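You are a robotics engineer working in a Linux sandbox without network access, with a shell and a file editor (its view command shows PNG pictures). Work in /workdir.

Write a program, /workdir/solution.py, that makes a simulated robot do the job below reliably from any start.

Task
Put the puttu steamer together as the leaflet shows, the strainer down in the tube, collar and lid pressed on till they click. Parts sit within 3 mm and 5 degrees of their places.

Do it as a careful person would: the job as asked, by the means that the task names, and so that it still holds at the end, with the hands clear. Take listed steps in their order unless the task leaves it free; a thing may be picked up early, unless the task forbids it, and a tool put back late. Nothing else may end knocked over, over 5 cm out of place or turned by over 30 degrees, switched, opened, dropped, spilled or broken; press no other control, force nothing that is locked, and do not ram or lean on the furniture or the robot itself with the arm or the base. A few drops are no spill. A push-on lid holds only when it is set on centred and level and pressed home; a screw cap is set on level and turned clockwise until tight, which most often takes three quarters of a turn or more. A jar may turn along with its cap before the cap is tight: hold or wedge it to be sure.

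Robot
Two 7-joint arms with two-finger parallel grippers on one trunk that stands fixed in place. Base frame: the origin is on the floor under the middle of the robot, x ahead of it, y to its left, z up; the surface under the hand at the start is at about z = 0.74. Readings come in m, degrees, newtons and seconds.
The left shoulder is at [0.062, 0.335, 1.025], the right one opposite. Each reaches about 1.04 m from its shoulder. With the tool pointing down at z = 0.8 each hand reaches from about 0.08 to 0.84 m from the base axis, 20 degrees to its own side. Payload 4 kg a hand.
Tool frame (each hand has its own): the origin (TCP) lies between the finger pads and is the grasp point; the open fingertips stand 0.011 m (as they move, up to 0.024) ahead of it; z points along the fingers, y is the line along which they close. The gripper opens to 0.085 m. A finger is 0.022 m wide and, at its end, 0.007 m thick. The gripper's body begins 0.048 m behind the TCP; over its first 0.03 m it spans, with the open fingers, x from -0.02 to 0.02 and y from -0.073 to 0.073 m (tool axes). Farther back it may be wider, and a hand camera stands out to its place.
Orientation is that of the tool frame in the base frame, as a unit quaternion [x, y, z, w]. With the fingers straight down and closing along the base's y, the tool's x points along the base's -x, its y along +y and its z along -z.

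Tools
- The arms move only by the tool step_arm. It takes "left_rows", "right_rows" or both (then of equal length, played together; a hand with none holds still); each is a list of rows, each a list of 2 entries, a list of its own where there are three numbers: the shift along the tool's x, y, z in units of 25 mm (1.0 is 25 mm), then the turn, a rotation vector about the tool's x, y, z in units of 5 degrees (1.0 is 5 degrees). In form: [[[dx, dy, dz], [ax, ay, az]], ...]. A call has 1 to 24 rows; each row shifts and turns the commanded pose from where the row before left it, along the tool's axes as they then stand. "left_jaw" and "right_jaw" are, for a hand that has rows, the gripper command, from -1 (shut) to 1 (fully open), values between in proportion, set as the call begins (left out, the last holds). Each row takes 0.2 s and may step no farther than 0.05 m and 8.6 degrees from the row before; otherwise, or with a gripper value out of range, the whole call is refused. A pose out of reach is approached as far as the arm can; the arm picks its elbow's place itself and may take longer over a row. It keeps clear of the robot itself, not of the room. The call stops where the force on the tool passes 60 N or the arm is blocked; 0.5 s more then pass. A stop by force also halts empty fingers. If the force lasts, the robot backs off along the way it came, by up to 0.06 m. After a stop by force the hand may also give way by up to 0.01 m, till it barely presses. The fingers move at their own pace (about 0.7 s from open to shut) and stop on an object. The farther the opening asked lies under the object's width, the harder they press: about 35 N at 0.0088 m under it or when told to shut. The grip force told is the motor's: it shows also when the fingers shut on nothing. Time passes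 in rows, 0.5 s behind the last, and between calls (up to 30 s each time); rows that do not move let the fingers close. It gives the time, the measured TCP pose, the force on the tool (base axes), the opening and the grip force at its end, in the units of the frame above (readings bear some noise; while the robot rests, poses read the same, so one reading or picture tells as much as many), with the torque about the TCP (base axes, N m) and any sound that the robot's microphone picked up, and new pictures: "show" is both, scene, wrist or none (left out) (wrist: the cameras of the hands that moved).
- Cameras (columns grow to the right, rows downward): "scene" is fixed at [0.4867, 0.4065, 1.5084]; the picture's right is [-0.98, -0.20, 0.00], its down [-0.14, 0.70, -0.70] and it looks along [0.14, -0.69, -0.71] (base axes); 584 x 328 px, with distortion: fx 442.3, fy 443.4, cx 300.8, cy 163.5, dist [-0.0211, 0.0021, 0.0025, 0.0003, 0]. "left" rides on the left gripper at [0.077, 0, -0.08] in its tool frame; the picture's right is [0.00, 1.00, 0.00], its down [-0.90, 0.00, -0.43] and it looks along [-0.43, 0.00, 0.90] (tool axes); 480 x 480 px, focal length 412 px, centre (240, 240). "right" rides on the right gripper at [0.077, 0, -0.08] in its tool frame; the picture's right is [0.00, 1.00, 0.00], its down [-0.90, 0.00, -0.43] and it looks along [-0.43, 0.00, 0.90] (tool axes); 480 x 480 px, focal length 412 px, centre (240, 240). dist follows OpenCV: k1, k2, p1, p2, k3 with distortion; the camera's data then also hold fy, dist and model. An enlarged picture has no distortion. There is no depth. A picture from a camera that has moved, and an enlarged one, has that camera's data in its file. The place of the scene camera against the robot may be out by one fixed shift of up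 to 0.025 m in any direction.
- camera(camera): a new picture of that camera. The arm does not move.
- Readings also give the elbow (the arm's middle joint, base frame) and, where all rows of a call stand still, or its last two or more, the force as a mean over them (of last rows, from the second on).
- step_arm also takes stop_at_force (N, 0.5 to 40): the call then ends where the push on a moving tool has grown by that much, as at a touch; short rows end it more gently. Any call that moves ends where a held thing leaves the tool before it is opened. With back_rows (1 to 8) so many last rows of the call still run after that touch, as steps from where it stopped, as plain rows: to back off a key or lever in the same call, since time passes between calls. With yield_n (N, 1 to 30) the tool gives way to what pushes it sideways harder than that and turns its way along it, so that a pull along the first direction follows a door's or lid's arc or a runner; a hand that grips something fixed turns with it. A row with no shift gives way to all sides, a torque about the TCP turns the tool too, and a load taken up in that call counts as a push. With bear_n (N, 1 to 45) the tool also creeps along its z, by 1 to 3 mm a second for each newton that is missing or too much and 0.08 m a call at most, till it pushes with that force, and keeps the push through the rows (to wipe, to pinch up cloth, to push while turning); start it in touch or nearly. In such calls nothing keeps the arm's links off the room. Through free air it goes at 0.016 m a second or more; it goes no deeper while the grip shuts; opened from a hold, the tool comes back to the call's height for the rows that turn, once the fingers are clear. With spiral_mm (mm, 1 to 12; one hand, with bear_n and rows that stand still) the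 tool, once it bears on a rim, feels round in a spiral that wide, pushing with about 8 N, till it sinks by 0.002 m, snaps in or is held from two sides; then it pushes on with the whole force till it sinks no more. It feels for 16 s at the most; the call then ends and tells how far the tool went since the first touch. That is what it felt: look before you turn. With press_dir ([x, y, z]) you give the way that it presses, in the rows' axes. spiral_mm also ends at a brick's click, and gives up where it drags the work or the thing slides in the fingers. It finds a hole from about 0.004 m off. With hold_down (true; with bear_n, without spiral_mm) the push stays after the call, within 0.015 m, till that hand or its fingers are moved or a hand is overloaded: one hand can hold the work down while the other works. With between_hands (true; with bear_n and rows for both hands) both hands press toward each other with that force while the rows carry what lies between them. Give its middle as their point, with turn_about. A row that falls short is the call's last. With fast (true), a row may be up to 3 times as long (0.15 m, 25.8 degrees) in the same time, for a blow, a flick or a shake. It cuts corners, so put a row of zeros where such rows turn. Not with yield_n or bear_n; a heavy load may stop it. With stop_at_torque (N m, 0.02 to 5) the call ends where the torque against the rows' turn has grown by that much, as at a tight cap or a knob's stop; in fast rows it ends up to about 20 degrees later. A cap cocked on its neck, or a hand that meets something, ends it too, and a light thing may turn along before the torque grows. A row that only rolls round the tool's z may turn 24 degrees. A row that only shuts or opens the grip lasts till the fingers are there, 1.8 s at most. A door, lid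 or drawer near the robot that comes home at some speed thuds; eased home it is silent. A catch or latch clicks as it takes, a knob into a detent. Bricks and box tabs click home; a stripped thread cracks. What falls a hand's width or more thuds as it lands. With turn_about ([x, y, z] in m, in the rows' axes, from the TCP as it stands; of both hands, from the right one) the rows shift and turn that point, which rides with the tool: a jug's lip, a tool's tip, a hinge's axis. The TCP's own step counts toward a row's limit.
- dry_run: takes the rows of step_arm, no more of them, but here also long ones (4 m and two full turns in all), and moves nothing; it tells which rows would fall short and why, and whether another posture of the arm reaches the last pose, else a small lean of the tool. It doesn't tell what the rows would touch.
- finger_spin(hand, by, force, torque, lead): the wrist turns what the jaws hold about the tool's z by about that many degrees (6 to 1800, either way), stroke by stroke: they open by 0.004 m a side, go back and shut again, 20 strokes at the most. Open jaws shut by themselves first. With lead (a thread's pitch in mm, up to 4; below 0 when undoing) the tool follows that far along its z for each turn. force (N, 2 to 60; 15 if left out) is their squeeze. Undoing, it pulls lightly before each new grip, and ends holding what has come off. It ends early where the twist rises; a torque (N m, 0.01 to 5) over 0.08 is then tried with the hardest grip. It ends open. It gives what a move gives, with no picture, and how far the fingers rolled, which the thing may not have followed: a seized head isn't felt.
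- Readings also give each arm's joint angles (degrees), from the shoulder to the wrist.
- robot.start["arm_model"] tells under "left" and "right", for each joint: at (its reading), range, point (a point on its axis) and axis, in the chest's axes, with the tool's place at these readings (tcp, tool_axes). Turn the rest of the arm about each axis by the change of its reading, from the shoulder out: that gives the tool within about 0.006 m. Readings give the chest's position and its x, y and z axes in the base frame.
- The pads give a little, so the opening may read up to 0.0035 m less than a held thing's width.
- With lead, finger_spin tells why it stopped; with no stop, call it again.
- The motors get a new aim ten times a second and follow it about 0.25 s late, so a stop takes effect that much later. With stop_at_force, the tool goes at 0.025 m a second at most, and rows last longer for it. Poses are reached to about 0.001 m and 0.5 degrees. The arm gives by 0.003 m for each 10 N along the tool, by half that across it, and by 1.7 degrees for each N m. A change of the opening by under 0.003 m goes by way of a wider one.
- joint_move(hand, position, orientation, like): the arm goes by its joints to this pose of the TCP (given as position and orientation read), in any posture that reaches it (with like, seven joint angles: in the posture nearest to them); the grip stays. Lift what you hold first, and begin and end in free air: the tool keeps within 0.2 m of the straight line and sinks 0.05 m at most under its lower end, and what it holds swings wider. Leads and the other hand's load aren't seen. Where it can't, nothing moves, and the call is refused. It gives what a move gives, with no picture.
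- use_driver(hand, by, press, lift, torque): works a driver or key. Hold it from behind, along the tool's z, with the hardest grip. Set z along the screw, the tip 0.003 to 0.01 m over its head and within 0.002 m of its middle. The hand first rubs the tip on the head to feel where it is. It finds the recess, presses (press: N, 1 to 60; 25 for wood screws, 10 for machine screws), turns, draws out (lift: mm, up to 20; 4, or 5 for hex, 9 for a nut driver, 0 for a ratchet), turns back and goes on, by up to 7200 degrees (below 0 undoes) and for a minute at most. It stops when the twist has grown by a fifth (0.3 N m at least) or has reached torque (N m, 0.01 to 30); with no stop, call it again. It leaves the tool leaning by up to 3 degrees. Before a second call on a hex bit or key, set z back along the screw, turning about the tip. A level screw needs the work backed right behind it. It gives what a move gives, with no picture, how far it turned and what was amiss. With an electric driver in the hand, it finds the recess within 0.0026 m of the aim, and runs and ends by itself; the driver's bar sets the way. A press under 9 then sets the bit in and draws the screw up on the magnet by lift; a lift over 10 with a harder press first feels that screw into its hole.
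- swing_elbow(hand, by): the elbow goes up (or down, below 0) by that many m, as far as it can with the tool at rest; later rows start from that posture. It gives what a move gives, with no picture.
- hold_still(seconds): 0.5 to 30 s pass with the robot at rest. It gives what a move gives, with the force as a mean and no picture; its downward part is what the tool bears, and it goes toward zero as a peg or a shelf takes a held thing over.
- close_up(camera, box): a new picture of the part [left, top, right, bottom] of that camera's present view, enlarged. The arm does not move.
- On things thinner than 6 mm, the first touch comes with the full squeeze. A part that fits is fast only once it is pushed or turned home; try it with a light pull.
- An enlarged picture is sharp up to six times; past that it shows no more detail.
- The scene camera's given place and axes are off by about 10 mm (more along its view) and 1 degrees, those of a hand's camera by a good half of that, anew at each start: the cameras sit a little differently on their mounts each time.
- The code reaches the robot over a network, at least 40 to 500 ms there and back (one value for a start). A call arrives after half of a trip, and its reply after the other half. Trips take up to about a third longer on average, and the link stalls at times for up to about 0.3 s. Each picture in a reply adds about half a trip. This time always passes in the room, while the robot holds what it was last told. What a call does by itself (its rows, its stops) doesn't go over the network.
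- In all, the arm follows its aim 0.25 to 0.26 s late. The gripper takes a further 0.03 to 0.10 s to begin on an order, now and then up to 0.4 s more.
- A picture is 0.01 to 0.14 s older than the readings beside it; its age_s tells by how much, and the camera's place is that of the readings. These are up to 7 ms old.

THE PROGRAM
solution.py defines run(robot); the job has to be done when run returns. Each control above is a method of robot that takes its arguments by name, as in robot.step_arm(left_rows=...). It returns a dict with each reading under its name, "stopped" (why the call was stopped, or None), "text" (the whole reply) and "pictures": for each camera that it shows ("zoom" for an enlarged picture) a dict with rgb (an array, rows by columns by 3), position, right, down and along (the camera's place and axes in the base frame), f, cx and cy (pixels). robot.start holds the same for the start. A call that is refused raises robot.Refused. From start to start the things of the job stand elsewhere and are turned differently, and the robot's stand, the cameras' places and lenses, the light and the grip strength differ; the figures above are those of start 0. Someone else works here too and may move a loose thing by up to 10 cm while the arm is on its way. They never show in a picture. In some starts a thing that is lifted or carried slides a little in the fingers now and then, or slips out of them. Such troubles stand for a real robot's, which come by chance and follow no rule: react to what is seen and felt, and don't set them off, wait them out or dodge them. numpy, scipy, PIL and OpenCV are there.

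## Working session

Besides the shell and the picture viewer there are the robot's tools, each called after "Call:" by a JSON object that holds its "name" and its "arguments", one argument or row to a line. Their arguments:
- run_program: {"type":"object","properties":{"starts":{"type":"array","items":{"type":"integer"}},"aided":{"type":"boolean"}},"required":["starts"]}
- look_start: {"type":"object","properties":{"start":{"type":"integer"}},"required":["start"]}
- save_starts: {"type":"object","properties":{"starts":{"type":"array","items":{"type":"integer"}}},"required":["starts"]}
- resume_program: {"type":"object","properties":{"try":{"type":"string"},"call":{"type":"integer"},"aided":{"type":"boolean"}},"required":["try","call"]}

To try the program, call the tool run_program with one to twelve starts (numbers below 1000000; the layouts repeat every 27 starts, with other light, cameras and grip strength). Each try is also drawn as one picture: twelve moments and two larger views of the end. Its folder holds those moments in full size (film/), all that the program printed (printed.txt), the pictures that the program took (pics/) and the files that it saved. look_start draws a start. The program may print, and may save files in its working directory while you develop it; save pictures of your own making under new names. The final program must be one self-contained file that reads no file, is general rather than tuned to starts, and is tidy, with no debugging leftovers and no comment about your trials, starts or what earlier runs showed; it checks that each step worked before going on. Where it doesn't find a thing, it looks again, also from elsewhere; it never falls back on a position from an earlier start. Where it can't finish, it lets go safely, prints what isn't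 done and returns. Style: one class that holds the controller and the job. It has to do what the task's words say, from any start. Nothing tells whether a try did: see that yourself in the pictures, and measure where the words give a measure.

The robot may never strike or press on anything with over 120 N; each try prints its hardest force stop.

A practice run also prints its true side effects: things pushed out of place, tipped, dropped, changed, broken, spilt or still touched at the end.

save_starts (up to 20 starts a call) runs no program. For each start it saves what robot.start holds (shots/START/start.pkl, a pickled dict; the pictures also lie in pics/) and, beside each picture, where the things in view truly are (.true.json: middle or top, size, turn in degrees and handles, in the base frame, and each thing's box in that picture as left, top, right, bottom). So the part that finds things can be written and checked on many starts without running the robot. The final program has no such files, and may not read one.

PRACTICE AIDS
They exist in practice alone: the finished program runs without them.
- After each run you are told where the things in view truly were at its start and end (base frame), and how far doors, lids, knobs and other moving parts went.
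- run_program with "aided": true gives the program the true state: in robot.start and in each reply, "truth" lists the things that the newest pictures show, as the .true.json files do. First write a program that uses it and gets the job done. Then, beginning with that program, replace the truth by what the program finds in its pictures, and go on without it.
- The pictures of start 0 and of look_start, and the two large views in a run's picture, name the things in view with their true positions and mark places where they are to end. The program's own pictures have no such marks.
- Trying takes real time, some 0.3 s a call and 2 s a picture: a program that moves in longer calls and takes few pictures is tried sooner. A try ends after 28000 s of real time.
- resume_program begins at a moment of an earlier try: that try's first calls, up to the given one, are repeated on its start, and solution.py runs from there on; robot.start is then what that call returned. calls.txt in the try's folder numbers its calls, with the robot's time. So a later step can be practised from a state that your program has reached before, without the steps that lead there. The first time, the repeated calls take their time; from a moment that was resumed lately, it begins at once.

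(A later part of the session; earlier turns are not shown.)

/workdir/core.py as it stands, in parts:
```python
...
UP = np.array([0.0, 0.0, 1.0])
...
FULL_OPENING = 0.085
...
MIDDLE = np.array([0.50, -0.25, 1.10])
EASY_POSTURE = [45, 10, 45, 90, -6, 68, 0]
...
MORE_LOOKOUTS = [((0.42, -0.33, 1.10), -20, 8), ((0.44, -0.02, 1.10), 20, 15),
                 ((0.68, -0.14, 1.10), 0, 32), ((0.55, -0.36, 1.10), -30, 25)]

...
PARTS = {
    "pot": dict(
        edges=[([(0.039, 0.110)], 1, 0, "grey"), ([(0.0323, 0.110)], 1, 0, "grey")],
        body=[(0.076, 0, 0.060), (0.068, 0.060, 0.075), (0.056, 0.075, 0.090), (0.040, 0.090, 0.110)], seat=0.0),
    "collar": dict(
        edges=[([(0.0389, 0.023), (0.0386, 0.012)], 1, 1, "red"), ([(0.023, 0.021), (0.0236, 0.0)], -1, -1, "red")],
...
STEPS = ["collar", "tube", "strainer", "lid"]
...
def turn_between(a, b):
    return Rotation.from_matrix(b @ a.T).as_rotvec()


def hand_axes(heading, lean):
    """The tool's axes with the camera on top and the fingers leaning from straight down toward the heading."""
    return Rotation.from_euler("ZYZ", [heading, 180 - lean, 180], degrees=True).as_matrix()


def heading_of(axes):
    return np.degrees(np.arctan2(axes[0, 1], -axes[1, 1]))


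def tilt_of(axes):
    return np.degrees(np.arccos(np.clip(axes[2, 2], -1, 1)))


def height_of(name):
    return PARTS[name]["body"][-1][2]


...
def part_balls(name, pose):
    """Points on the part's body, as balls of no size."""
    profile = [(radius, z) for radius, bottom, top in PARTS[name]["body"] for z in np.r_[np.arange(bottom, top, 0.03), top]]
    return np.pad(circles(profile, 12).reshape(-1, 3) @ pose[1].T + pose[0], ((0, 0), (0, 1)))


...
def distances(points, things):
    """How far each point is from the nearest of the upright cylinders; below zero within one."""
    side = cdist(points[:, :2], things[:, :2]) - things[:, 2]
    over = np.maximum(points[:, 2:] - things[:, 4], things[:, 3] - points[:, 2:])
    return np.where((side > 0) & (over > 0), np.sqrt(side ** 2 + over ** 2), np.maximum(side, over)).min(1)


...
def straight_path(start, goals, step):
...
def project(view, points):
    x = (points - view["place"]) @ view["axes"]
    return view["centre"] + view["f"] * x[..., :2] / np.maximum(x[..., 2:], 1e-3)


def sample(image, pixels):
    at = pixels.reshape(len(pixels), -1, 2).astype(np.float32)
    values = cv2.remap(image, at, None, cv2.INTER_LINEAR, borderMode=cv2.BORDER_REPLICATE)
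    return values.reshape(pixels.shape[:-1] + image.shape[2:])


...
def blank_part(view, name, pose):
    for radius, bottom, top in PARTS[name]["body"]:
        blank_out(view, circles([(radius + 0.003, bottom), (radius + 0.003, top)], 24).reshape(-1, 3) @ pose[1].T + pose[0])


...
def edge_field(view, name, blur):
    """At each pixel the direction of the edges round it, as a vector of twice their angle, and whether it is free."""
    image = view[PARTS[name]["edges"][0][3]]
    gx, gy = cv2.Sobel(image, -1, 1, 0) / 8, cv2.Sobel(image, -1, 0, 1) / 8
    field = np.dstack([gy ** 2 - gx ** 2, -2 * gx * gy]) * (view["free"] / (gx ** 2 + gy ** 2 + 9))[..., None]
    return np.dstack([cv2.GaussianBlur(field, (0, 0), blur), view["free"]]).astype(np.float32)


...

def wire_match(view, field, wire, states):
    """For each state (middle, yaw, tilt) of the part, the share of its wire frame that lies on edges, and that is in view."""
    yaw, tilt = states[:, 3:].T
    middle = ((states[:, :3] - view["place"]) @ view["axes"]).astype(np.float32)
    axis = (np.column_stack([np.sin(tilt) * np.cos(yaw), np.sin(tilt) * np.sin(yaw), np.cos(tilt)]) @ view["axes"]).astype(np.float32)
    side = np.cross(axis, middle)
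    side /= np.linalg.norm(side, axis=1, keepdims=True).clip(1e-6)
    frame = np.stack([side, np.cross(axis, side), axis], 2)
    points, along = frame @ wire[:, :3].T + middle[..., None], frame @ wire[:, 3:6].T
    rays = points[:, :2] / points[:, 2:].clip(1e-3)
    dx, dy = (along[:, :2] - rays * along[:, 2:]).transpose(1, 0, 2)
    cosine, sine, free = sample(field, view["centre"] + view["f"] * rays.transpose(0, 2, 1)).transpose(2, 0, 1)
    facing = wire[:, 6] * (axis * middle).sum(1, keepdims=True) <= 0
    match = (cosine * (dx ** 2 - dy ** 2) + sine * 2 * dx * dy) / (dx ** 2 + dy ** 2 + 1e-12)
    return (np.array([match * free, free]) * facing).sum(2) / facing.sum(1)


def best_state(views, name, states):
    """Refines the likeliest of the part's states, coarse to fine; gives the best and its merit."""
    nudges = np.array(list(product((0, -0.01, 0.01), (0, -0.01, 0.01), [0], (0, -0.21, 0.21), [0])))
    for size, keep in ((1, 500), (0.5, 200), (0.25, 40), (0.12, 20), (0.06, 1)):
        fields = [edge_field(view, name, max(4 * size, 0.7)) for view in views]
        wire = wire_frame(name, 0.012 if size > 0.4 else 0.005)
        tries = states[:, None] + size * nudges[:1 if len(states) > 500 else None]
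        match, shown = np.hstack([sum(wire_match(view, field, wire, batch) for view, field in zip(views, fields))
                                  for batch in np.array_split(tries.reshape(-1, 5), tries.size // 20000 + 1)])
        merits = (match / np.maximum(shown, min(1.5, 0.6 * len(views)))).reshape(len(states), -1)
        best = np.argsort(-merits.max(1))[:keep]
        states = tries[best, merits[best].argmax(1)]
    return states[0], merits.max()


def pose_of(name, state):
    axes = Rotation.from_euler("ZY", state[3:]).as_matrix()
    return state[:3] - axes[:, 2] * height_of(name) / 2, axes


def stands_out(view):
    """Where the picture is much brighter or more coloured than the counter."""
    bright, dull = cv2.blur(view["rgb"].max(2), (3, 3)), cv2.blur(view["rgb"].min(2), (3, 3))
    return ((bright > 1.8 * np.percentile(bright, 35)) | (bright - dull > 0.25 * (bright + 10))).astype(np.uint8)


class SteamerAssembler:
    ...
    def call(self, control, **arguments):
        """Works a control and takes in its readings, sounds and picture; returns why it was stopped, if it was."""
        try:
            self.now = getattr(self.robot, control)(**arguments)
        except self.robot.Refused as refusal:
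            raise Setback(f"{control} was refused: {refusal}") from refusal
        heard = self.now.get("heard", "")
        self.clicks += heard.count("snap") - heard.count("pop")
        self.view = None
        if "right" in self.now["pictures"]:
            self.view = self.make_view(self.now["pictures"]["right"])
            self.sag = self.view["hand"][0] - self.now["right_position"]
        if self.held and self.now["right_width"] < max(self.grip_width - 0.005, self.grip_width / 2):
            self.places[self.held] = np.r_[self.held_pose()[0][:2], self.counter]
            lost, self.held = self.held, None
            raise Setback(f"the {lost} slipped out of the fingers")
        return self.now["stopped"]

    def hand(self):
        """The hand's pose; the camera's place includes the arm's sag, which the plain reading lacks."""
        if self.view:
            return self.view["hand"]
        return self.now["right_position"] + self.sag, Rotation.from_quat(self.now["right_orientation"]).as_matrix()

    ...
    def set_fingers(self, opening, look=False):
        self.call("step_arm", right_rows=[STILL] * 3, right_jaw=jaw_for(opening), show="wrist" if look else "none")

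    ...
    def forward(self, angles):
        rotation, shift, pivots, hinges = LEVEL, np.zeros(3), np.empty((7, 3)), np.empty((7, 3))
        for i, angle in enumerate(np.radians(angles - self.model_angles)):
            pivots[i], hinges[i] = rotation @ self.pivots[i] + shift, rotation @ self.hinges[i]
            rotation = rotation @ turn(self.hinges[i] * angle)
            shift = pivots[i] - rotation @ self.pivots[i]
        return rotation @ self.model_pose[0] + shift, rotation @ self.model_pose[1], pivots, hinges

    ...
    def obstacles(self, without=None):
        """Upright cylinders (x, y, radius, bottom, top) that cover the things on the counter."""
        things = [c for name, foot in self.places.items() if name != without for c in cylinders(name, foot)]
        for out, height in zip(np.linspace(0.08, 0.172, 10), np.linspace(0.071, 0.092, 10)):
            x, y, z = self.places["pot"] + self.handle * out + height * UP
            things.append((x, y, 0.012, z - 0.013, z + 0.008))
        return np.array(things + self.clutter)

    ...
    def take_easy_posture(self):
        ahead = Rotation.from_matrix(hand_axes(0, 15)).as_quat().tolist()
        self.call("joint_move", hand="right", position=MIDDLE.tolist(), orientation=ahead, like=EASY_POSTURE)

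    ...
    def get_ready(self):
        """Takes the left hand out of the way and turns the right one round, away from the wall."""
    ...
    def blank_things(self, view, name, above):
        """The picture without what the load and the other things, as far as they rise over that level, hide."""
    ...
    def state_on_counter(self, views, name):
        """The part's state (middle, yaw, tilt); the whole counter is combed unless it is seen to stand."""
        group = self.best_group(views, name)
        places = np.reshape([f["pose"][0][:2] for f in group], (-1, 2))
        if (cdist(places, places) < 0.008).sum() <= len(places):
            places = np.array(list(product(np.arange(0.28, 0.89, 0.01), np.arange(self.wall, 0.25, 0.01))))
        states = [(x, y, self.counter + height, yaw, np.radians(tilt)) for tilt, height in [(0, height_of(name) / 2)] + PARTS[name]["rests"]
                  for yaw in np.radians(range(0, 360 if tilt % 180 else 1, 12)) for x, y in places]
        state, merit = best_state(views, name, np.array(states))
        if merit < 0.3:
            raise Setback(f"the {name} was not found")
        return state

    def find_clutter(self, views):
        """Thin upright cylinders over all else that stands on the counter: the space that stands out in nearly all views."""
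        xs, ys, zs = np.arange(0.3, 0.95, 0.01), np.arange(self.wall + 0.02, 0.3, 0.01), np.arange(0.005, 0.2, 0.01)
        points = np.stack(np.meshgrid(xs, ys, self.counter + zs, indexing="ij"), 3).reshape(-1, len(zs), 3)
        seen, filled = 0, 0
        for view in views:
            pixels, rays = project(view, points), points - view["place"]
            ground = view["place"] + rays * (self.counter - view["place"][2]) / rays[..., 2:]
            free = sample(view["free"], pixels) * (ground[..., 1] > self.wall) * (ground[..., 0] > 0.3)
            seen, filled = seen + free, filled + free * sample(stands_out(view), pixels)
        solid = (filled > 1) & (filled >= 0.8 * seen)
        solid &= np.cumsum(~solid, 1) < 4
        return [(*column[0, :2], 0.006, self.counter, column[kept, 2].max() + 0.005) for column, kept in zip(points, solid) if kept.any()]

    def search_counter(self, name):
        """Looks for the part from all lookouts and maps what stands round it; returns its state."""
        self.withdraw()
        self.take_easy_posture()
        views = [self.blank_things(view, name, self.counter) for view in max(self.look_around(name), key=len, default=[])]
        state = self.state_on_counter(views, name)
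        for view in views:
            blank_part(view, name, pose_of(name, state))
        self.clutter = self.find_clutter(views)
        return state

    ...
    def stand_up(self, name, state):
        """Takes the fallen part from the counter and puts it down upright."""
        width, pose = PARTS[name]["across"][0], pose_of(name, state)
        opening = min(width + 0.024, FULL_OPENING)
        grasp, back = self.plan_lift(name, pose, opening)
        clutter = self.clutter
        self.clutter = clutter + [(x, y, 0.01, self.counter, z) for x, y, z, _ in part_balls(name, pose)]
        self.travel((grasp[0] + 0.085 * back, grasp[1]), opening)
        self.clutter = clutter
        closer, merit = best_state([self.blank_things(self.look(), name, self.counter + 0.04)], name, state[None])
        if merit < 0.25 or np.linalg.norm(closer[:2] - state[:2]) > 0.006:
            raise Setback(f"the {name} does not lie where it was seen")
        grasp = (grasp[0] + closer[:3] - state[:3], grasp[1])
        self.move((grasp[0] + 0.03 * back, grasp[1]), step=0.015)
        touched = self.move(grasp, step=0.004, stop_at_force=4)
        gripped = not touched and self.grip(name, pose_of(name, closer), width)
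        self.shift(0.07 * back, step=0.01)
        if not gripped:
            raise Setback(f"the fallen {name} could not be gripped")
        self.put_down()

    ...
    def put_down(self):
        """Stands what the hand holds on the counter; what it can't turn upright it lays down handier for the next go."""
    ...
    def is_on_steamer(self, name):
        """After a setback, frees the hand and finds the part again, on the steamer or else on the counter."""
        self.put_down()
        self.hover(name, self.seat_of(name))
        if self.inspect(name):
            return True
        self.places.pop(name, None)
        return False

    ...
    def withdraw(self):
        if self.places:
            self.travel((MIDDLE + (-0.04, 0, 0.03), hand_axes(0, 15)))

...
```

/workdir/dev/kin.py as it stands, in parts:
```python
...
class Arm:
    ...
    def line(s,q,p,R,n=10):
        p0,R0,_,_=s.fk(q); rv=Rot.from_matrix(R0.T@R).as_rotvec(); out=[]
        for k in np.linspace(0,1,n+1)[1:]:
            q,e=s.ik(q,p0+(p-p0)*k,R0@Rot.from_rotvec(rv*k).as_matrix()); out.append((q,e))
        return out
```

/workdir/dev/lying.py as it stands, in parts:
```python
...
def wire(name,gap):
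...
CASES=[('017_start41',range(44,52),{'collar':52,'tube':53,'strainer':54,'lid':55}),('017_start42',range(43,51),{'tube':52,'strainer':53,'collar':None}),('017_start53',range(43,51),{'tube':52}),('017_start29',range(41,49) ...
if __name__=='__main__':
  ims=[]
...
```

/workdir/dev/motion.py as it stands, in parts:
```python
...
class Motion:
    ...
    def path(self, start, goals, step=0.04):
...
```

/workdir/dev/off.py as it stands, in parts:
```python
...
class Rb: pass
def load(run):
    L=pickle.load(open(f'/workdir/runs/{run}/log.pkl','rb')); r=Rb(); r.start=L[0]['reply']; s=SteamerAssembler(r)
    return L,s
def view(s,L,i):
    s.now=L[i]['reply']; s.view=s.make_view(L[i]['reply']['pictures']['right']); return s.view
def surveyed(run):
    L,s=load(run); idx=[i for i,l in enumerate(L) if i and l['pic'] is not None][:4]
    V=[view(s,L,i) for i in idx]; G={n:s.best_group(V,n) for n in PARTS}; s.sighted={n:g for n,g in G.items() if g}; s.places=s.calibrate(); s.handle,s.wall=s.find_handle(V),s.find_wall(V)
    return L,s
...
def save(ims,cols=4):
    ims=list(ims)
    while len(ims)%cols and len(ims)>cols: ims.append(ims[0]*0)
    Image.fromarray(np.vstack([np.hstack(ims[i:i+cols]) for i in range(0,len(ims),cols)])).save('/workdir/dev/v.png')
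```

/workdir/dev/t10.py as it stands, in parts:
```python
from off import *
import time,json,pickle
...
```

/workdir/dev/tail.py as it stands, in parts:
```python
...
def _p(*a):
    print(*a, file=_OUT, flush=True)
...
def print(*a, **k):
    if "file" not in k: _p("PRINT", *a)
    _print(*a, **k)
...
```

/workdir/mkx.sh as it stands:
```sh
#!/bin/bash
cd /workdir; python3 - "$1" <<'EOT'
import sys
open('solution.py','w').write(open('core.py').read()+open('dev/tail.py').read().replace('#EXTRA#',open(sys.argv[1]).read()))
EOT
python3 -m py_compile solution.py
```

```bash
cd /workdir; python3 - <<'EOT'
s=open('core.py').read()
a='''        """After a setback, frees the hand and finds the part again, on the steamer or else on the counter."""
        self.put_down()
'''
b='''        """After a setback, frees the hand and tells whether the part has ended up on the steamer."""
        if self.held:
            self.put_down()
            return False
'''
assert a in s
open('core.py','w').write(s.replace(a,b))
EOT
cd dev; python3 t10.py > /tmp/new.txt & (sed 's/from off import \*/from off import *\nfrom core_017 import */' t10.py > /tmp/t10old.py; PYTHONPATH=. python3 /tmp/t10old.py > /tmp/old.txt); wait; paste -d'\n' /tmp/old.txt /tmp/new.txt | awk '{k=$0; sub(/ [0-9.]+s$/,"",k)} NR%2{p=k;P=$0;next} {if(k!=p){print P; print $0} else print $1,"same",$NF}'; nproc; python3 -c "
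from off import *
L,s=load('017_start41'); p,a,pv,h=s.forward(np.array(L[0]['reply']['right_joint angles'])); print(p,L[0]['reply']['right_elbow']); print(pv)"
```

```text
 0 | col h -30 l15 s 0 set  16 | tub h   0 l10 s 0 set  16 | str h   0 l10 s 0 set  16 | lid h  45 l10 s 0 set  16 6.9s

 1 | col h -45 l20 s 0 set  16 | tub h   0 l10 s 0 set  16 | str h   0 l10 s 0 set  16 | lid h   0 l10 s 0 set  16 5.9s

 2 | col h  15 l10 s 0 set   9 | tub h   0 l10 s 0 set   9 | str h   0 l10 s 0 set   9 | lid h   0 l10 s 0 set   9 6.8s

 3 | col h  45 l10 s 0 set   6 | tub h   0 l10 s10 set   6 | str h   0 l10 s 0 set   6 | lid h   0 l10 s 0 set   6 6.0s

 4 | col h   0 l 5 s 0 set  16 | tub h   0 l15 s15 set  16 | str h   0 l10 s 0 set  16 | lid h   0 l10 s 0 set  16 6.3s

 5 | col h  90 l10 s 0 set  19 | tub h  15 l15 s 0 set  19 | str h   0 l10 s 0 set  19 | lid h   0 l10 s 0 set  19 8.3s

 6 | col h   0 l10 s 0 set  10 | tub h   0 l10 s 0 set  10 | str h   0 l10 s 0 set  10 | lid h   0 l10 s 0 set  10 7.4s

 7 | col h -75 l10 s 0 set  11 | tub h   0 l10 s 0 set  11 | str h   0 l10 s 0 set  11 | lid h -30 l15 s 0 set  11 7.3s

 8 | col h -45 l10 s 0 set   4 | tub h   0 l10 s 0 set   4 | str h   0 l10 s 0 set   4 | lid h -15 l10 s10 set   4 7.8s

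 9 | col h-120 l10 s 0 set  15 | tub h   0 l10 s 0 set  15 | str h   0 l10 s 0 set  15 | lid h   0 l10 s 0 set  15 8.7s

10 | col h  15 l10 s 0 set  17 | tub h   0 l10 s 0 set  17 | str h   0 l10 s 0 set  17 | lid h -60 l10 s 0 set  17 8.2s

11 | col h   0 l 0 s 0 set  17 | tub h   0 l10 s 0 set  17 | str h   0 l10 s 0 set  17 | lid h   0 l10 s 0 set  17 7.2s

12 | col h-105 l10 s 0 set  16 | tub h   0 l10 s 0 set  16 | str h   0 l10 s 0 set  16 | lid h -45 l10 s 0 set  16 8.9s

13 | col h -90 l10 s 0 set  21 | tub h   0 l10 s 0 set  21 | str h   0 l10 s 0 set  21 | lid h   0 l10 s 0 set  21 7.4s

14 | col h -45 l10 s 0 set  15 | tub h  15 l10 s10 set  15 | str h   0 l15 s 0 set  15 | lid h -45 l20 s 0 set  15 7.3s

15 | col h   0 l10 s 0 set  19 | tub h   0 l10 s 0 set  19 | str h   0 l10 s 0 set  19 | lid h   0 l 5 s 0 set  19 6.6s

16 | col h -90 l10 s 0 set  12 | tub h   0 l10 s 0 set  12 | str h   0 l10 s 0 set  12 | lid h   0 l10 s 0 set  12 6.4s

17 | col h  45 l10 s 0 set  17 | tub h   0 l10 s 0 set  17 | str h   0 l10 s 0 set  17 | lid h   0 l10 s 0 set  17 5.7s

18 | col h -60 l10 s 0 set  22 | tub h   0 l10 s 0 set  22 | str h -15 l10 s 0 set  22 | lid h   0 l10 s 0 set  22 5.6s

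19 | col h  30 l 5 s 0 set  10 | tub h   0 l10 s 0 set  10 | str h   0 l10 s 0 set  10 | lid h   0 l10 s 0 set  10 6.2s

20 | col h   0 l10 s 0 set  15 | tub h   0 l10 s 0 set  15 | str h   0 l10 s 0 set  15 | lid h -15 l10 s 0 set  15 7.3s

21 | col h  60 l10 s 0 set  14 | tub h   0 l10 s 0 set  14 | str h   0 l10 s 0 set  14 | lid h   0 l10 s 0 set  14 7.2s

22 | col h -45 l10 s 0 set  11 | tub h   0 l10 s 0 set  11 | str h   0 l15 s 0 set  11 | lid h  15 l20 s 0 set  11 7.9s

23 | col h  15 l10 s 0 set  18 | tub h  15 l10 s 0 set  18 | str h   0 l10 s 0 set  18 | lid h -60 l25 s 0 set  18 7.9s

24 | col h  75 l10 s 0 set  20 | tub h   0 l10 s 0 set  20 | str h   0 l10 s 0 set  20 | lid h   0 l10 s 0 set  20 7.9s

25 | col h  15 l10 s 0 set  18 | tub h   0 l10 s 0 set  18 | str h   0 l10 s 0 set  18 | lid h   0 l10 s 0 set  18 6.8s

26 | col h -90 l10 s 0 set  14 | tub h   0 l10 s 0 set  14 | str h   0 l10 s 0 set  14 | lid h   0 l10 s 0 set  14 7.7s
2
[ 0.5  -0.33  1.05] [0.2118, -0.1956, 1.391]
[[ 0.06 -0.33  0.9 ]
 [ 0.06 -0.33  1.02]
 [ 0.14 -0.27  1.21]
 [ 0.21 -0.2   1.39]
 [ 0.4  -0.28  1.37]
 [ 0.5  -0.33  1.36]
 [ 0.5  -0.33  1.19]]Traceback (most recent call last):
  File "/tmp/t10old.py", line 1, in <module>
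    from off import *
  File "/workdir/dev/off.py", line 1, in <module>
    import sys,pickle,importlib.util,numpy as np,cv2
ModuleNotFoundError: No module named 'cv2'
```

```bash
cd /workdir/dev; cat > t21.py <<'EOT'
from off import *
from lying import CASES
import time,core
bs=core.best_state
def spy(*a):
    r=bs(*a); print('   n',len(a[2]),'merit %.2f'%r[1],end=' '); return r
core.best_state=spy
ims=[]
for run,idx,names in CASES:
    L,s=surveyed(run); T=L[-1]['truth']
    for n in STEPS:
        t=T[n]; c=np.array(t['centre'])
        if t['tilt']<5: s.places[n]=c-UP*height_of(n)/2
        else: s.places.pop(n,None)
    for n in STEPS:
        t=T[n]; c=np.array(t['centre'])
        if c[2]>0.84: continue
        t0=time.time()
        V=[s.blank_things(view(s,L,i),n,s.counter) for i in idx if L[i]['pic'] is not None]
        try: st=s.state_on_counter(V,n)
        except Setback as e: print(run,n,e); continue
        print(run,n,t['tilt'],round(np.degrees(st[4])),(st[:3]-c)*1000,round((np.degrees(st[3])-t['yaw'])%180),f'{time.time()-t0:.1f}s',end=' ')
        if n in names:
            for v in V: blank_part(v,n,pose_of(n,st))
            t0=time.time(); C=s.find_clutter(V); print(len(C),f'{time.time()-t0:.1f}s',end=' ')
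            im=np.zeros((450,350,3),np.uint8); px=lambda x,y:(int((0.3-y)*390),int((1.0-x)*600*0.65))
            for x,y,r,b,top in C: cv2.circle(im,px(x,y),2,cv2.applyColorMap(np.uint8([[min(255,(top-b)/0.2*255+20)]]),cv2.COLORMAP_TURBO)[0,0,::-1].tolist(),-1)
            for x,y,r,b,top in s.obstacles(): cv2.circle(im,px(x,y),int(r*390),(120,120,120),1)
            for x,y,z,_ in part_balls(n,pose_of(n,st)): cv2.circle(im,px(x,y),0,(255,255,255),-1)
            cv2.line(im,px(0,s.wall),px(1,s.wall),(255,255,255)); ims.append(im[:300])
            if names[n]:
                r=bs([s.blank_things(view(s,L,names[n]),n,s.counter+0.04)],n,st[None]) if L[names[n]]['pic'] is not None else None
                if r: print('close',(r[0][:3]-c)*1000,round((np.degrees(r[0][3])-t['yaw'])%180),'%.2f'%r[1],end='')
        print()
save(ims,5)
EOT
python3 t21.py
```

```text
   n 96 merit 0.77 017_start41 collar 180 180 [0.6  0.82 0.28] 173 5.4s 278 0.4s close [-1.2  -0.48  0.28] 173 0.66
   n 139934 merit 0.50 017_start41 tube 90 90 [-0.5  -0.1   0.28] 90 26.6s 261 0.5s close [0.1  1.2  0.28] 93 0.30
   n 139934 merit 0.56 017_start41 strainer 99 99 [0.4  0.4  0.28] 90 14.6s 317 0.5s close [-0.2  -1.4   0.28] 90 0.58
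   n 139934 merit 0.52 017_start41 lid 133 0 [ 10.5  191.7   -0.22] 127 13.3s 317 0.6s close [ 29.8  188.    -0.22] 127 0.06
   n 144448 merit 0.26 017_start42 collar the collar was not found
   n 139934 merit 0.55 017_start42 tube 90 90 [-0.1  -0.1   0.88] 90 25.7s 621 0.4s close [-0.1   0.5   0.88] 90 0.35
   n 139934 merit 0.52 017_start42 strainer 99 99 [ 0.8   0.1  -0.12] 94 13.1s 693 0.4s close [ 1.4   0.7  -0.12] 95 0.52
   n 93 merit 0.80 017_start42 lid 0 0 [1.01 0.54 0.38] 86 4.2s 
   n 160 merit 0.66 017_start53 collar 0 0 [-0.73 -0.3  -2.92] 75 5.0s 
   n 141825 merit 0.42 017_start53 tube 90 90 [-0.4  -0.4   0.08] 90 27.1s 771 0.6s close [-0.4   0.9   0.08] 90 0.38
   n 141825 merit 0.45 017_start53 strainer 0 0 [  8.9  -15.6    0.08] 164 15.7s 
   n 124 merit 0.77 017_start53 lid 0 0 [-0.5  -0.93  0.58] 44 4.3s 
   n 156160 merit 0.56 017_start29 collar 0 0 [1.9  0.9  0.19] 18 22.2s 
   n 93 merit 0.39 017_start29 tube 0 0 [ 0.33 -0.63 -0.31] 92 6.5s 
   n 124 merit 0.63 017_start29 strainer 0 0 [-0.49 -1.05  0.19] 58 4.5s 
   n 151280 merit 0.55 017_start29 lid 133 133 [-2.1  -0.3   0.19] 58 17.2s 583 0.4s 
   n 139934 merit 0.52 015_start9 lid 133 133 [-0.4  -0.1   0.01] 124 16.5s 563 0.5s 
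   n 139934 merit 0.49 015_start11 strainer 99 99 [-0.3   0.    0.16] 95 15.5s 665 0.5s 
   n 93 merit 0.83 015_start11 lid 0 0 [-0.28 -0.1   0.66] 80 4.3s 
```

View /workdir/dev/v.png

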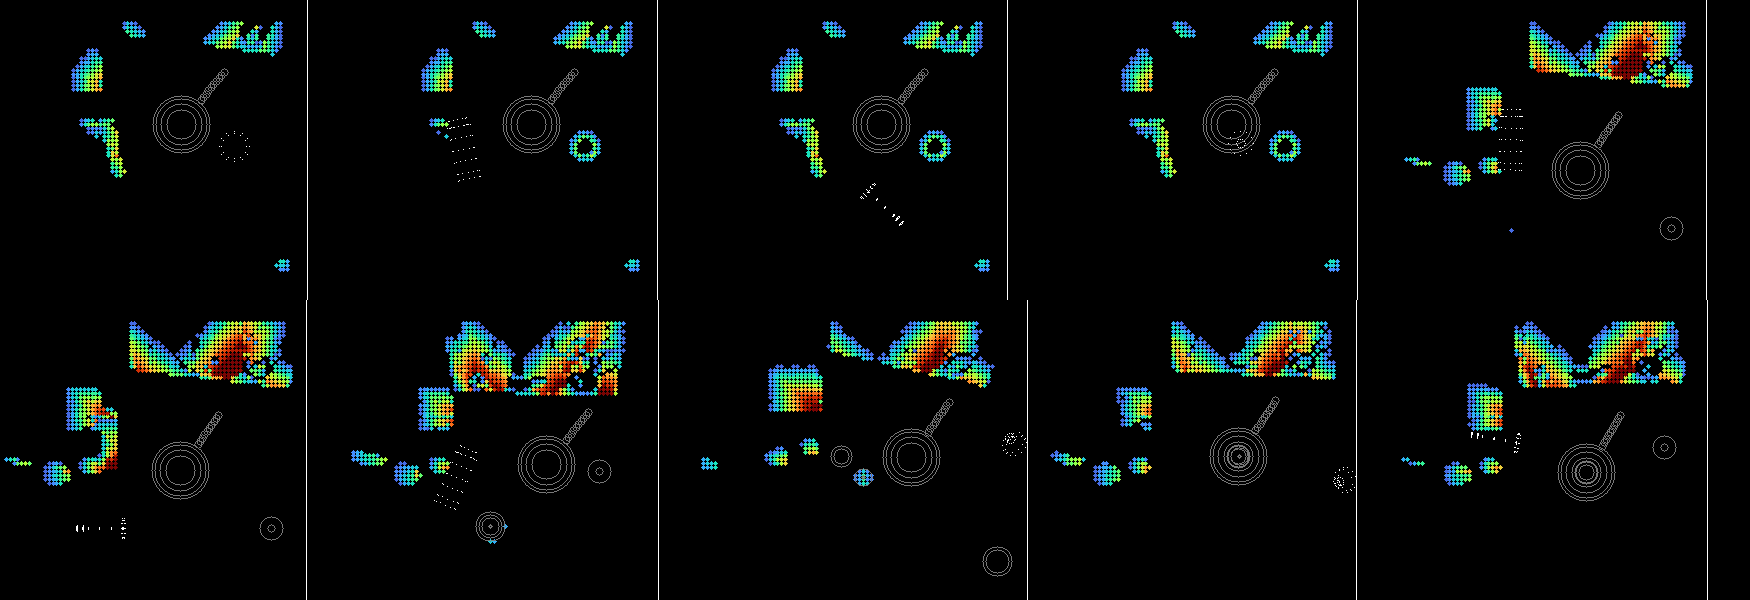

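```bash
cd /workdir; cat > dev/ed.py <<'EOT'
class Ed:
    def __init__(s,f='/workdir/core.py'): s.f=f; s.s=open(f).read()
    def rep(s,a,b,n=1):
        assert s.s.count(a)==n,(a,s.s.count(a)); s.s=s.s.replace(a,b)
    def between(s,a,b,new):
        i=s.s.index(a); j=s.s.index(b,i); s.s=s.s[:i]+new+s.s[j:]
    def save(s): open(s.f,'w').write(s.s)
EOT
cd dev; python3 - <<'EOT'
from ed import Ed
e=Ed()
e.rep('''as a vector of twice their angle, and whether it is free."""''','''as a vector of twice their angle, and the pixel's weight."""''')
e.rep('''    return np.dstack([cv2.GaussianBlur(field, (0, 0), blur), view["free"]]).astype(np.float32)''',
'''    weight = np.maximum(view["free"], np.pad(np.full(np.subtract(image.shape, 8), 0.3), 4))
    return np.dstack([cv2.GaussianBlur(field, (0, 0), blur) * view["free"][..., None], weight]).astype(np.float32)''')
e.rep('''def wire_match(view, field, wire, states):''','''def wire_match(view, field, name, wire, states):''')
e.between('''    cosine, sine, free = sample(field''','''def best_state''','''    cosine, sine, weight = sample(field, view["centre"] + view["f"] * rays.transpose(0, 2, 1)).transpose(2, 0, 1)
    match = (cosine * (dx ** 2 - dy ** 2) + sine * 2 * dx * dy) / (dx ** 2 + dy ** 2 + 1e-12)
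    _, sight_y, sight_z = np.einsum("nij,ni->jn", frame, -middle)[..., None]
    radius, bottom, top = max(PARTS[name]["body"])
    to_widest = (wire[:, 2].clip(bottom - height_of(name) / 2, top - height_of(name) / 2) - wire[:, 2]) / (sight_z + 1e-9)
    hidden = (to_widest > 1e-4) & (np.hypot(wire[:, 0], wire[:, 1] + to_widest * sight_y) < radius)
    visible = (wire[:, 6] * sight_z >= 0) & ~hidden
    return (np.array([match, weight]) * visible).sum(2) / visible.sum(1)


''')
e.rep("wire_match(view, field, wire, batch)","wire_match(view, field, name, wire, batch)")
e.rep("if merit < 0.25 or","if merit < 0.18 or")
e.rep('''((0.68, -0.14, 1.10), 0, 32), ((0.55, -0.36, 1.10), -30, 25)]''','''((0.66, 0.08, 1.06), 30, 35), ((0.68, -0.14, 1.10), 0, 32), ((0.55, -0.36, 1.10), -30, 25)]''')
e.between('''    def find_clutter''','''    def search_counter''','''    def find_clutter(self, views):
        """Thin upright cylinders over all else on the counter: the space that stands out in nearly all views.

        From above, a wide thing seems as high as it is wide; so that it doesn't bar the hand, it counts as low.
        """
        xs, ys, zs = np.arange(0.3, 0.95, 0.01), np.arange(self.wall + 0.02, 0.3, 0.01), np.arange(0.005, 0.1, 0.01)
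        points = np.stack(np.meshgrid(xs, ys, self.counter + zs, indexing="ij"), 3)
        seen, filled = 0, 0
        for view in views:
            pixels, rays = project(view, points), points - view["place"]
            ground = view["place"] + rays * (self.counter - view["place"][2]) / rays[..., 2:]
            free = sample(view["free"], pixels) * (ground[..., 1] > self.wall) * (ground[..., 0] > 0.3)
            seen, filled = seen + free, filled + free * sample(stands_out(view), pixels)
        solid = (filled > 1) & (filled >= 0.75 * seen)
        heights = (solid * (np.cumsum(~solid, 2) < 4) * (zs + 0.005)).max(2)
        wide = cv2.dilate(cv2.erode((heights > 0).astype(np.uint8), np.ones((7, 7))), np.ones((9, 9)))
        heights = np.where(wide, heights.clip(max=0.045), heights)
        return [(xs[i], ys[j], 0.006, self.counter, self.counter + heights[i, j]) for i, j in np.argwhere(heights)]

''')
e.save()
EOT
sed -i 's/(top-b)\/0.2/(top-b)\/0.1/' t21.py; python3 t21.py; python3 - <<'EOT'
import json,glob
for i in (0,4,8,18,22):
    th={}
    for f in glob.glob(f'/workdir/shots/{i}/pics/*.true.json'):
        for t in json.load(open(f))['things']: th[t['name']]=t
    for n,t in th.items():
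        if 'leaf' in n or 'tray' in n: print(i,n,t['centre'],t['size'],t['yaw'],t['tilt'])
EOT
```

```text
   n 96 merit 0.70 017_start41 collar 180 180 [0.6  0.82 0.28] 173 6.0s 289 0.4s close [-1.2  -0.48  0.28] 173 0.66
   n 139934 merit 0.48 017_start41 tube 90 90 [-0.5  -0.1   0.28] 90 32.0s 261 0.4s close [0.1  1.2  0.28] 93 0.30
   n 139934 merit 0.57 017_start41 strainer 99 99 [0.4  0.4  0.28] 90 20.6s 328 0.4s close [-0.2  -1.4   0.28] 90 0.59
   n 139934 merit 0.63 017_start41 lid 133 133 [1.1  1.1  0.28] 71 17.1s 328 0.4s close [ 1.1  -0.2   0.28] 77 0.54
   n 144448 merit 0.24 017_start42 collar the collar was not found
   n 139934 merit 0.52 017_start42 tube 90 90 [-0.1  -0.1   0.88] 90 30.6s 621 0.4s close [-0.1   0.5   0.88] 90 0.35
   n 139934 merit 0.52 017_start42 strainer 99 99 [ 0.8   0.1  -0.12] 94 20.0s 693 0.4s close [ 1.4   0.7  -0.12] 95 0.52
   n 93 merit 0.73 017_start42 lid 0 0 [1.01 0.54 0.38] 86 4.8s 
   n 160 merit 0.70 017_start53 collar 0 0 [-0.84 -0.41 -2.92] 75 6.1s 
   n 141825 merit 0.41 017_start53 tube 90 90 [-0.4  -0.4   0.08] 90 33.7s 772 0.4s close [-0.4   0.9   0.08] 90 0.38
   n 141825 merit 0.33 017_start53 strainer 0 99 [358.2  155.7  -44.92] 78 20.5s 
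   n 124 merit 0.71 017_start53 lid 0 0 [-0.5  -0.93  0.58] 44 5.1s 
   n 156160 merit 0.51 017_start29 collar 0 0 [1.9  0.9  0.19] 18 32.4s 
   n 93 merit 0.42 017_start29 tube 0 0 [-0.27 -0.63 -0.31] 92 7.5s 
   n 124 merit 0.60 017_start29 strainer 0 0 [-0.49 -1.05  0.19] 58 5.5s 
   n 151280 merit 0.65 017_start29 lid 133 133 [-2.1  -0.3   0.19] 59 18.9s 584 0.5s 
   n 139934 merit 0.61 015_start9 lid 133 133 [-0.4  -0.1   0.01] 123 19.4s 563 0.5s 
   n 139934 merit 0.49 015_start11 strainer 99 99 [-0.3   0.    0.16] 95 19.2s 665 0.3s 
   n 93 merit 0.74 015_start11 lid 0 0 [-0.28 -0.1   0.66] 80 4.6s 
18 steel wick tray [0.724, 0.148, 0.744] [0.21, 0.115, 0.009] -90.0 0
```

View /workdir/dev/v.png

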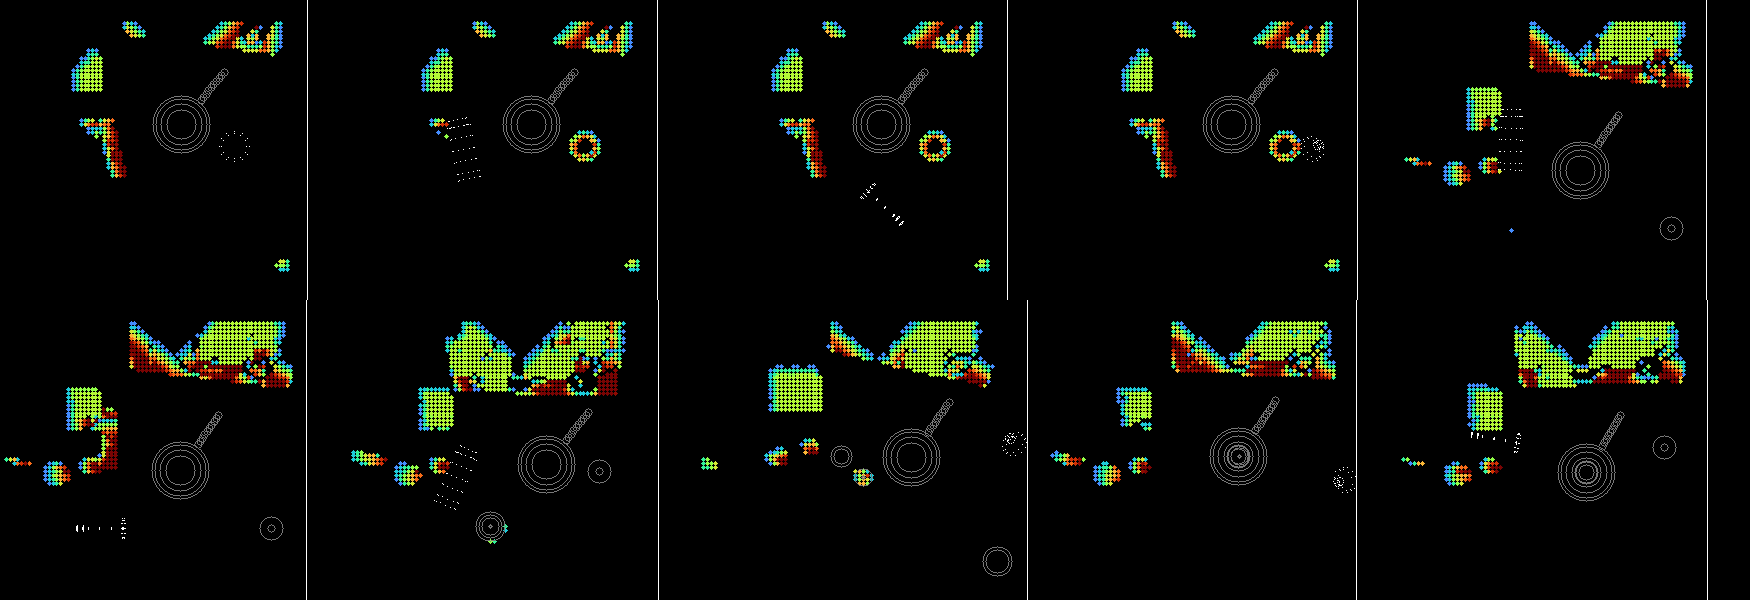

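```bash
cd /workdir/dev; sed -i 's/if merit < 0.3:/if merit < 0.35:/' ../core.py; cat > t22.py <<'EOT'
from off import *
from lying import CASES
import time,core,os
# kinematic stand-in: run stand_up without the simulator
class Sim(SteamerAssembler):
    def setq(s,q):
        p,a,pv,_=s.forward(np.array(q,float)); s.view=None; s.sag=np.zeros(3)
        s.now={'right_position':p,'right_orientation':Rotation.from_matrix(a).as_quat(),'right_joint angles':np.array(q,float),'right_width':s.w}
    def move(s,*goals,**o):
        q=s.now['right_joint angles']
        if 'right_jaw' in o: s.w=(o['right_jaw']+1)/2*FULL_OPENING
        for position,axes in straight_path(s.hand(),goals,0.03):
            for _ in range(20):
                p,a,pv,h=s.forward(q); e=np.r_[position-p,0.3*cv2.Rodrigues(axes@a.T)[0].ravel()]
                if e@e<1e-8: break
                J=np.r_[np.cross(h,p-pv).T,0.3*h.T]; q=q+np.degrees(J.T@np.linalg.solve(J@J.T+1e-4*np.eye(6),e))
        s.setq(q); return False
    def call(s,c,**k): s.log+=' '+c
    def look(s): return None
    def blank_things(s,*a): return None
    def set_fingers(s,o,look=False): s.w=s.now['right_width']=max(o,s.pw)
    def plan_lift(s,*a):
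        r=super().plan_lift(*a); s.log+=' lift '+hl(r[0][1]); return r
    def plan_landing(s,upright):
        r=super().plan_landing(upright); s.log+=' none' if r is None else f' land{"" if upright else "-LYING"} {hl(r[1])} t{tilt_of(r[1]@s.in_hand[1]):.0f} @{r[0][:2].round(2)}'; return r
hl=lambda a:f"h{heading_of(a):.0f} l{np.degrees(np.arctan2(a[2,0],-a[2,2])):.0f}"
def scene(run,idx):
    f=f'/tmp/scene_{run}.pkl'
    if not os.path.exists(f):
        L,s=surveyed(run); T=L[-1]['truth']; V=[view(s,L,i) for i in idx if L[i]['pic'] is not None]; out={}
        for n in STEPS:
            t=T[n]; c=np.array(t['centre'])
            if t['tilt']<5: s.places[n]=c-UP*height_of(n)/2
            else: s.places.pop(n,None)
        V=[s.blank_things(v,None,s.counter) for v in V]
        for n in STEPS:
            if T[n]['tilt']>5:
                try: out[n]=s.state_on_counter(V,n)
                except Setback: continue
        for n,st in out.items():
            for v in V: blank_part(v,n,pose_of(n,st))
        pickle.dump((L[0]['reply'],s.places,s.handle,s.wall,s.find_clutter(V),out),open(f,'wb'))
    return pickle.load(open(f,'rb'))
def trial(sc,n,st,places):
    r=Rb(); r.start=sc[0]; s=Sim(r); s.places=dict(places); s.handle,s.wall,s.clutter=sc[2:5]; s.w=0.085; s.pw=PARTS[n]['across'][0]; s.log=''
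    s.setq(EASY_POSTURE); s.move((MIDDLE,hand_axes(0,15))); t0=time.time(); bs=core.best_state; core.best_state=lambda v,n,x:(x[0],1)
    try: s.stand_up(n,st); s.withdraw(); ok=n in s.places
    except Setback as e: s.log+=' !'+str(e); ok=False
    core.best_state=bs
    return ok,f"{n} {st[:2].round(2)} yaw{np.degrees(st[3])%360:.0f} t{np.degrees(st[4]):.0f}{s.log} {time.time()-t0:.0f}s"
if __name__=='__main__':
  S={run:scene(run,idx) for run,idx,_ in CASES}
  if len(sys.argv)<2:
    for run,sc in S.items():
        for n,st in sc[5].items(): print(run,*trial(sc,n,st,sc[1]),flush=True)
  else:
    rng=np.random.default_rng(int(sys.argv[2])); n=sys.argv[1]; oks=[]
    while len(oks)<int(sys.argv[3]):
        sc=list(S.values())[rng.integers(6)]; pot=sc[1]['pot']
        places={'pot':pot,**{m:pot+PARTS[m]['seat']*UP for m in STEPS[:STEPS.index(n)]}}
        t,z=PARTS[n]['rests'][-1]
        st=np.array([rng.uniform(0.38,0.78),rng.uniform(sc[3],pot[1]) if n in('lid','collar') else rng.uniform(pot[1]-0.05,0.1),0.74+z,rng.uniform(0,6.28),np.radians(t)])
        r=Rb(); r.start=sc[0]; s=Sim(r); s.places=places; s.handle,s.wall,s.clutter=sc[2:5]
        pts=np.r_[part_balls(n,pose_of(n,st))[:,:3],st[None,:3]]
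        if distances(pts,s.obstacles()).min()<0 or pts[:,1].min()<s.wall: continue
        ok,log=trial(sc,n,st,places); oks.append(ok); print(ok,f'pot{pot[:2].round(2)} w{sc[3]:.2f}',log,flush=True)
    print(np.mean(oks))
EOT
python3 t22.py
```

```text
017_start41 False collar [ 0.62 -0.3 ] yaw0 t180 lift h45 l30 none land-LYING h-30 l30 t180 @[0.4 0. ] 8s
017_start41 True tube [0.62 0.01] yaw191 t90 lift h11 l20 land h-60 l-70 t0 @[ 0.4 -0. ] 4s
017_start41 False strainer [ 0.47 -0.17] yaw227 t99 lift h-133 l-25 land h-30 l70 t4 @[ 0.39 -0.04] swing_elbow !the arm has no free way 21s
017_start41 False lid [ 0.62 -0.38] yaw304 t133 lift h-56 l0 none land-LYING h-135 l0 t133 @[ 0.41 -0.19] 5s
017_start42 False tube [0.64 0.02] yaw179 t90 lift h-1 l0 none land-LYING h0 l0 t90 @[0.39 0.  ] 8s
017_start42 False strainer [0.41 0.04] yaw90 t99 lift h90 l-40 land h-15 l60 t1 @[0.39 0.01] swing_elbow !the arm has no free way 50s
017_start53 True tube [0.55 0.03] yaw157 t90 lift h-23 l60 land h0 l-30 t0 @[ 0.4  -0.35] 19s
017_start29 False lid [ 0.64 -0.5 ] yaw39 t133 lift h-96 l50 none land-LYING h90 l50 t133 @[0.46 0.05] 20s
015_start9 True lid [ 0.54 -0.45] yaw109 t133 lift h94 l-40 land h-15 l60 t35 @[0.39 0.  ] 15s
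015_start11 False strainer [0.64 0.06] yaw80 t99 !there is no safe way to take the strainer 2s
```

```bash
cd /workdir; cat > dev/exp5.py <<'EOT'
def _assemble(s):
    s.get_ready()
    def predict(goals):
        q=np.array(s.now["right_joint angles"],float); low=999
        for position,axes in straight_path(s.hand(),goals,0.03):
            for _ in range(20):
                p,a,pv,h=s.forward(q); e=np.r_[position-p,0.3*cv2.Rodrigues(axes@a.T)[0].ravel()]
                if e@e<1e-8: break
                J=np.r_[np.cross(h,p-pv).T,0.3*h.T]; q=q+np.degrees(J.T@np.linalg.solve(J@J.T+1e-4*np.eye(6),e))
            low=min(low,abs(q[5]))
        return q,low,pv[3]
    for p,h,l in (((0.62,-0.15,1.02),15,90),((0.5,-0.2,1.0),0,85),((0.45,-0.05,1.0),-20,80),((0.55,-0.1,1.0),60,80),((0.40,-0.1,1.0),0,-45),((0.42,-0.1,1.0),-60,-70)):
        for goal in ((np.array(p),hand_axes(h,l)),(MIDDLE,hand_axes(0,15))):
            q,low,el=predict([goal])
            try: s.move(goal,look=False)
            except Setback as e: print(e)
            _p("   pred",q,"low",round(low),el*1000,"\n   real",np.array(s.now["right_joint angles"]),np.array(s.now["right_elbow"])*1000,"miss",(s.hand()[0]-goal[0])*1000,np.degrees(turn_between(s.hand()[1],goal[1])))
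        s.take_easy_posture()
SteamerAssembler.assemble = _assemble
EOT
./mkx.sh dev/exp5.py
```

```text
(no output)
```

Call:
{"name": "run_program", "arguments": {
  "starts": [3],
  "aided": true
}}

```text
start 3: the program ran to its end; ended at 64 s after 22 calls; force stops 0; side effects: none; picture: runs/018_start3/film.png
truly, at the start (base frame, m): round-bellied steamer pot middle [0.683, -0.287, 0.795], turned -87.0 degrees; steamer tube middle [0.763, -0.127, 0.817], turned -113.0 degrees; long-stemmed strainer middle [0.5, -0.179, 0.801], turned 60.0 degrees; red rubber collar middle [0.458, -0.392, 0.752], turned -7.0 degrees; black-knobbed steamer lid middle [0.612, -0.443, 0.759], turned 174.0 degrees; brass ball stem middle [0.624, -0.032, 0.779], turned 90.0 degrees; flat brass ring middle [0.604, 0.058, 0.747], turned -90.0 degrees; tall vase stem middle [0.644, 0.148, 0.785], turned 90.0 degrees; pointed brass finial middle [0.579, 0.243, 0.772], turned 90.0 degrees
truly, at the end (base frame, m): round-bellied steamer pot middle [0.683, -0.287, 0.795], turned -87.0 degrees; steamer tube middle [0.763, -0.127, 0.817], turned -113.0 degrees; long-stemmed strainer middle [0.5, -0.179, 0.801], turned 60.0 degrees; red rubber collar middle [0.458, -0.392, 0.752], turned -7.0 degrees; black-knobbed steamer lid middle [0.612, -0.443, 0.759], turned 174.0 degrees; pointed brass finial middle [0.579, 0.243, 0.772], turned 90.0 degrees; brass bell collar middle [0.594, 0.403, 0.75], turned -90.0 degrees; brass lamp foot middle [0.704, 0.273, 0.778], turned 90.0 degrees; three-cup oil dish middle [0.607, 0.558, 0.754], turned -90.0 degrees; tall vase stem middle [0.644, 0.148, 0.785], turned 90.0 degrees; brass ball stem middle [0.624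, -0.032, 0.779], turned 90.0 degrees; five-cup oil dish middle [0.753, 0.468, 0.754], turned -90.0 degrees
```

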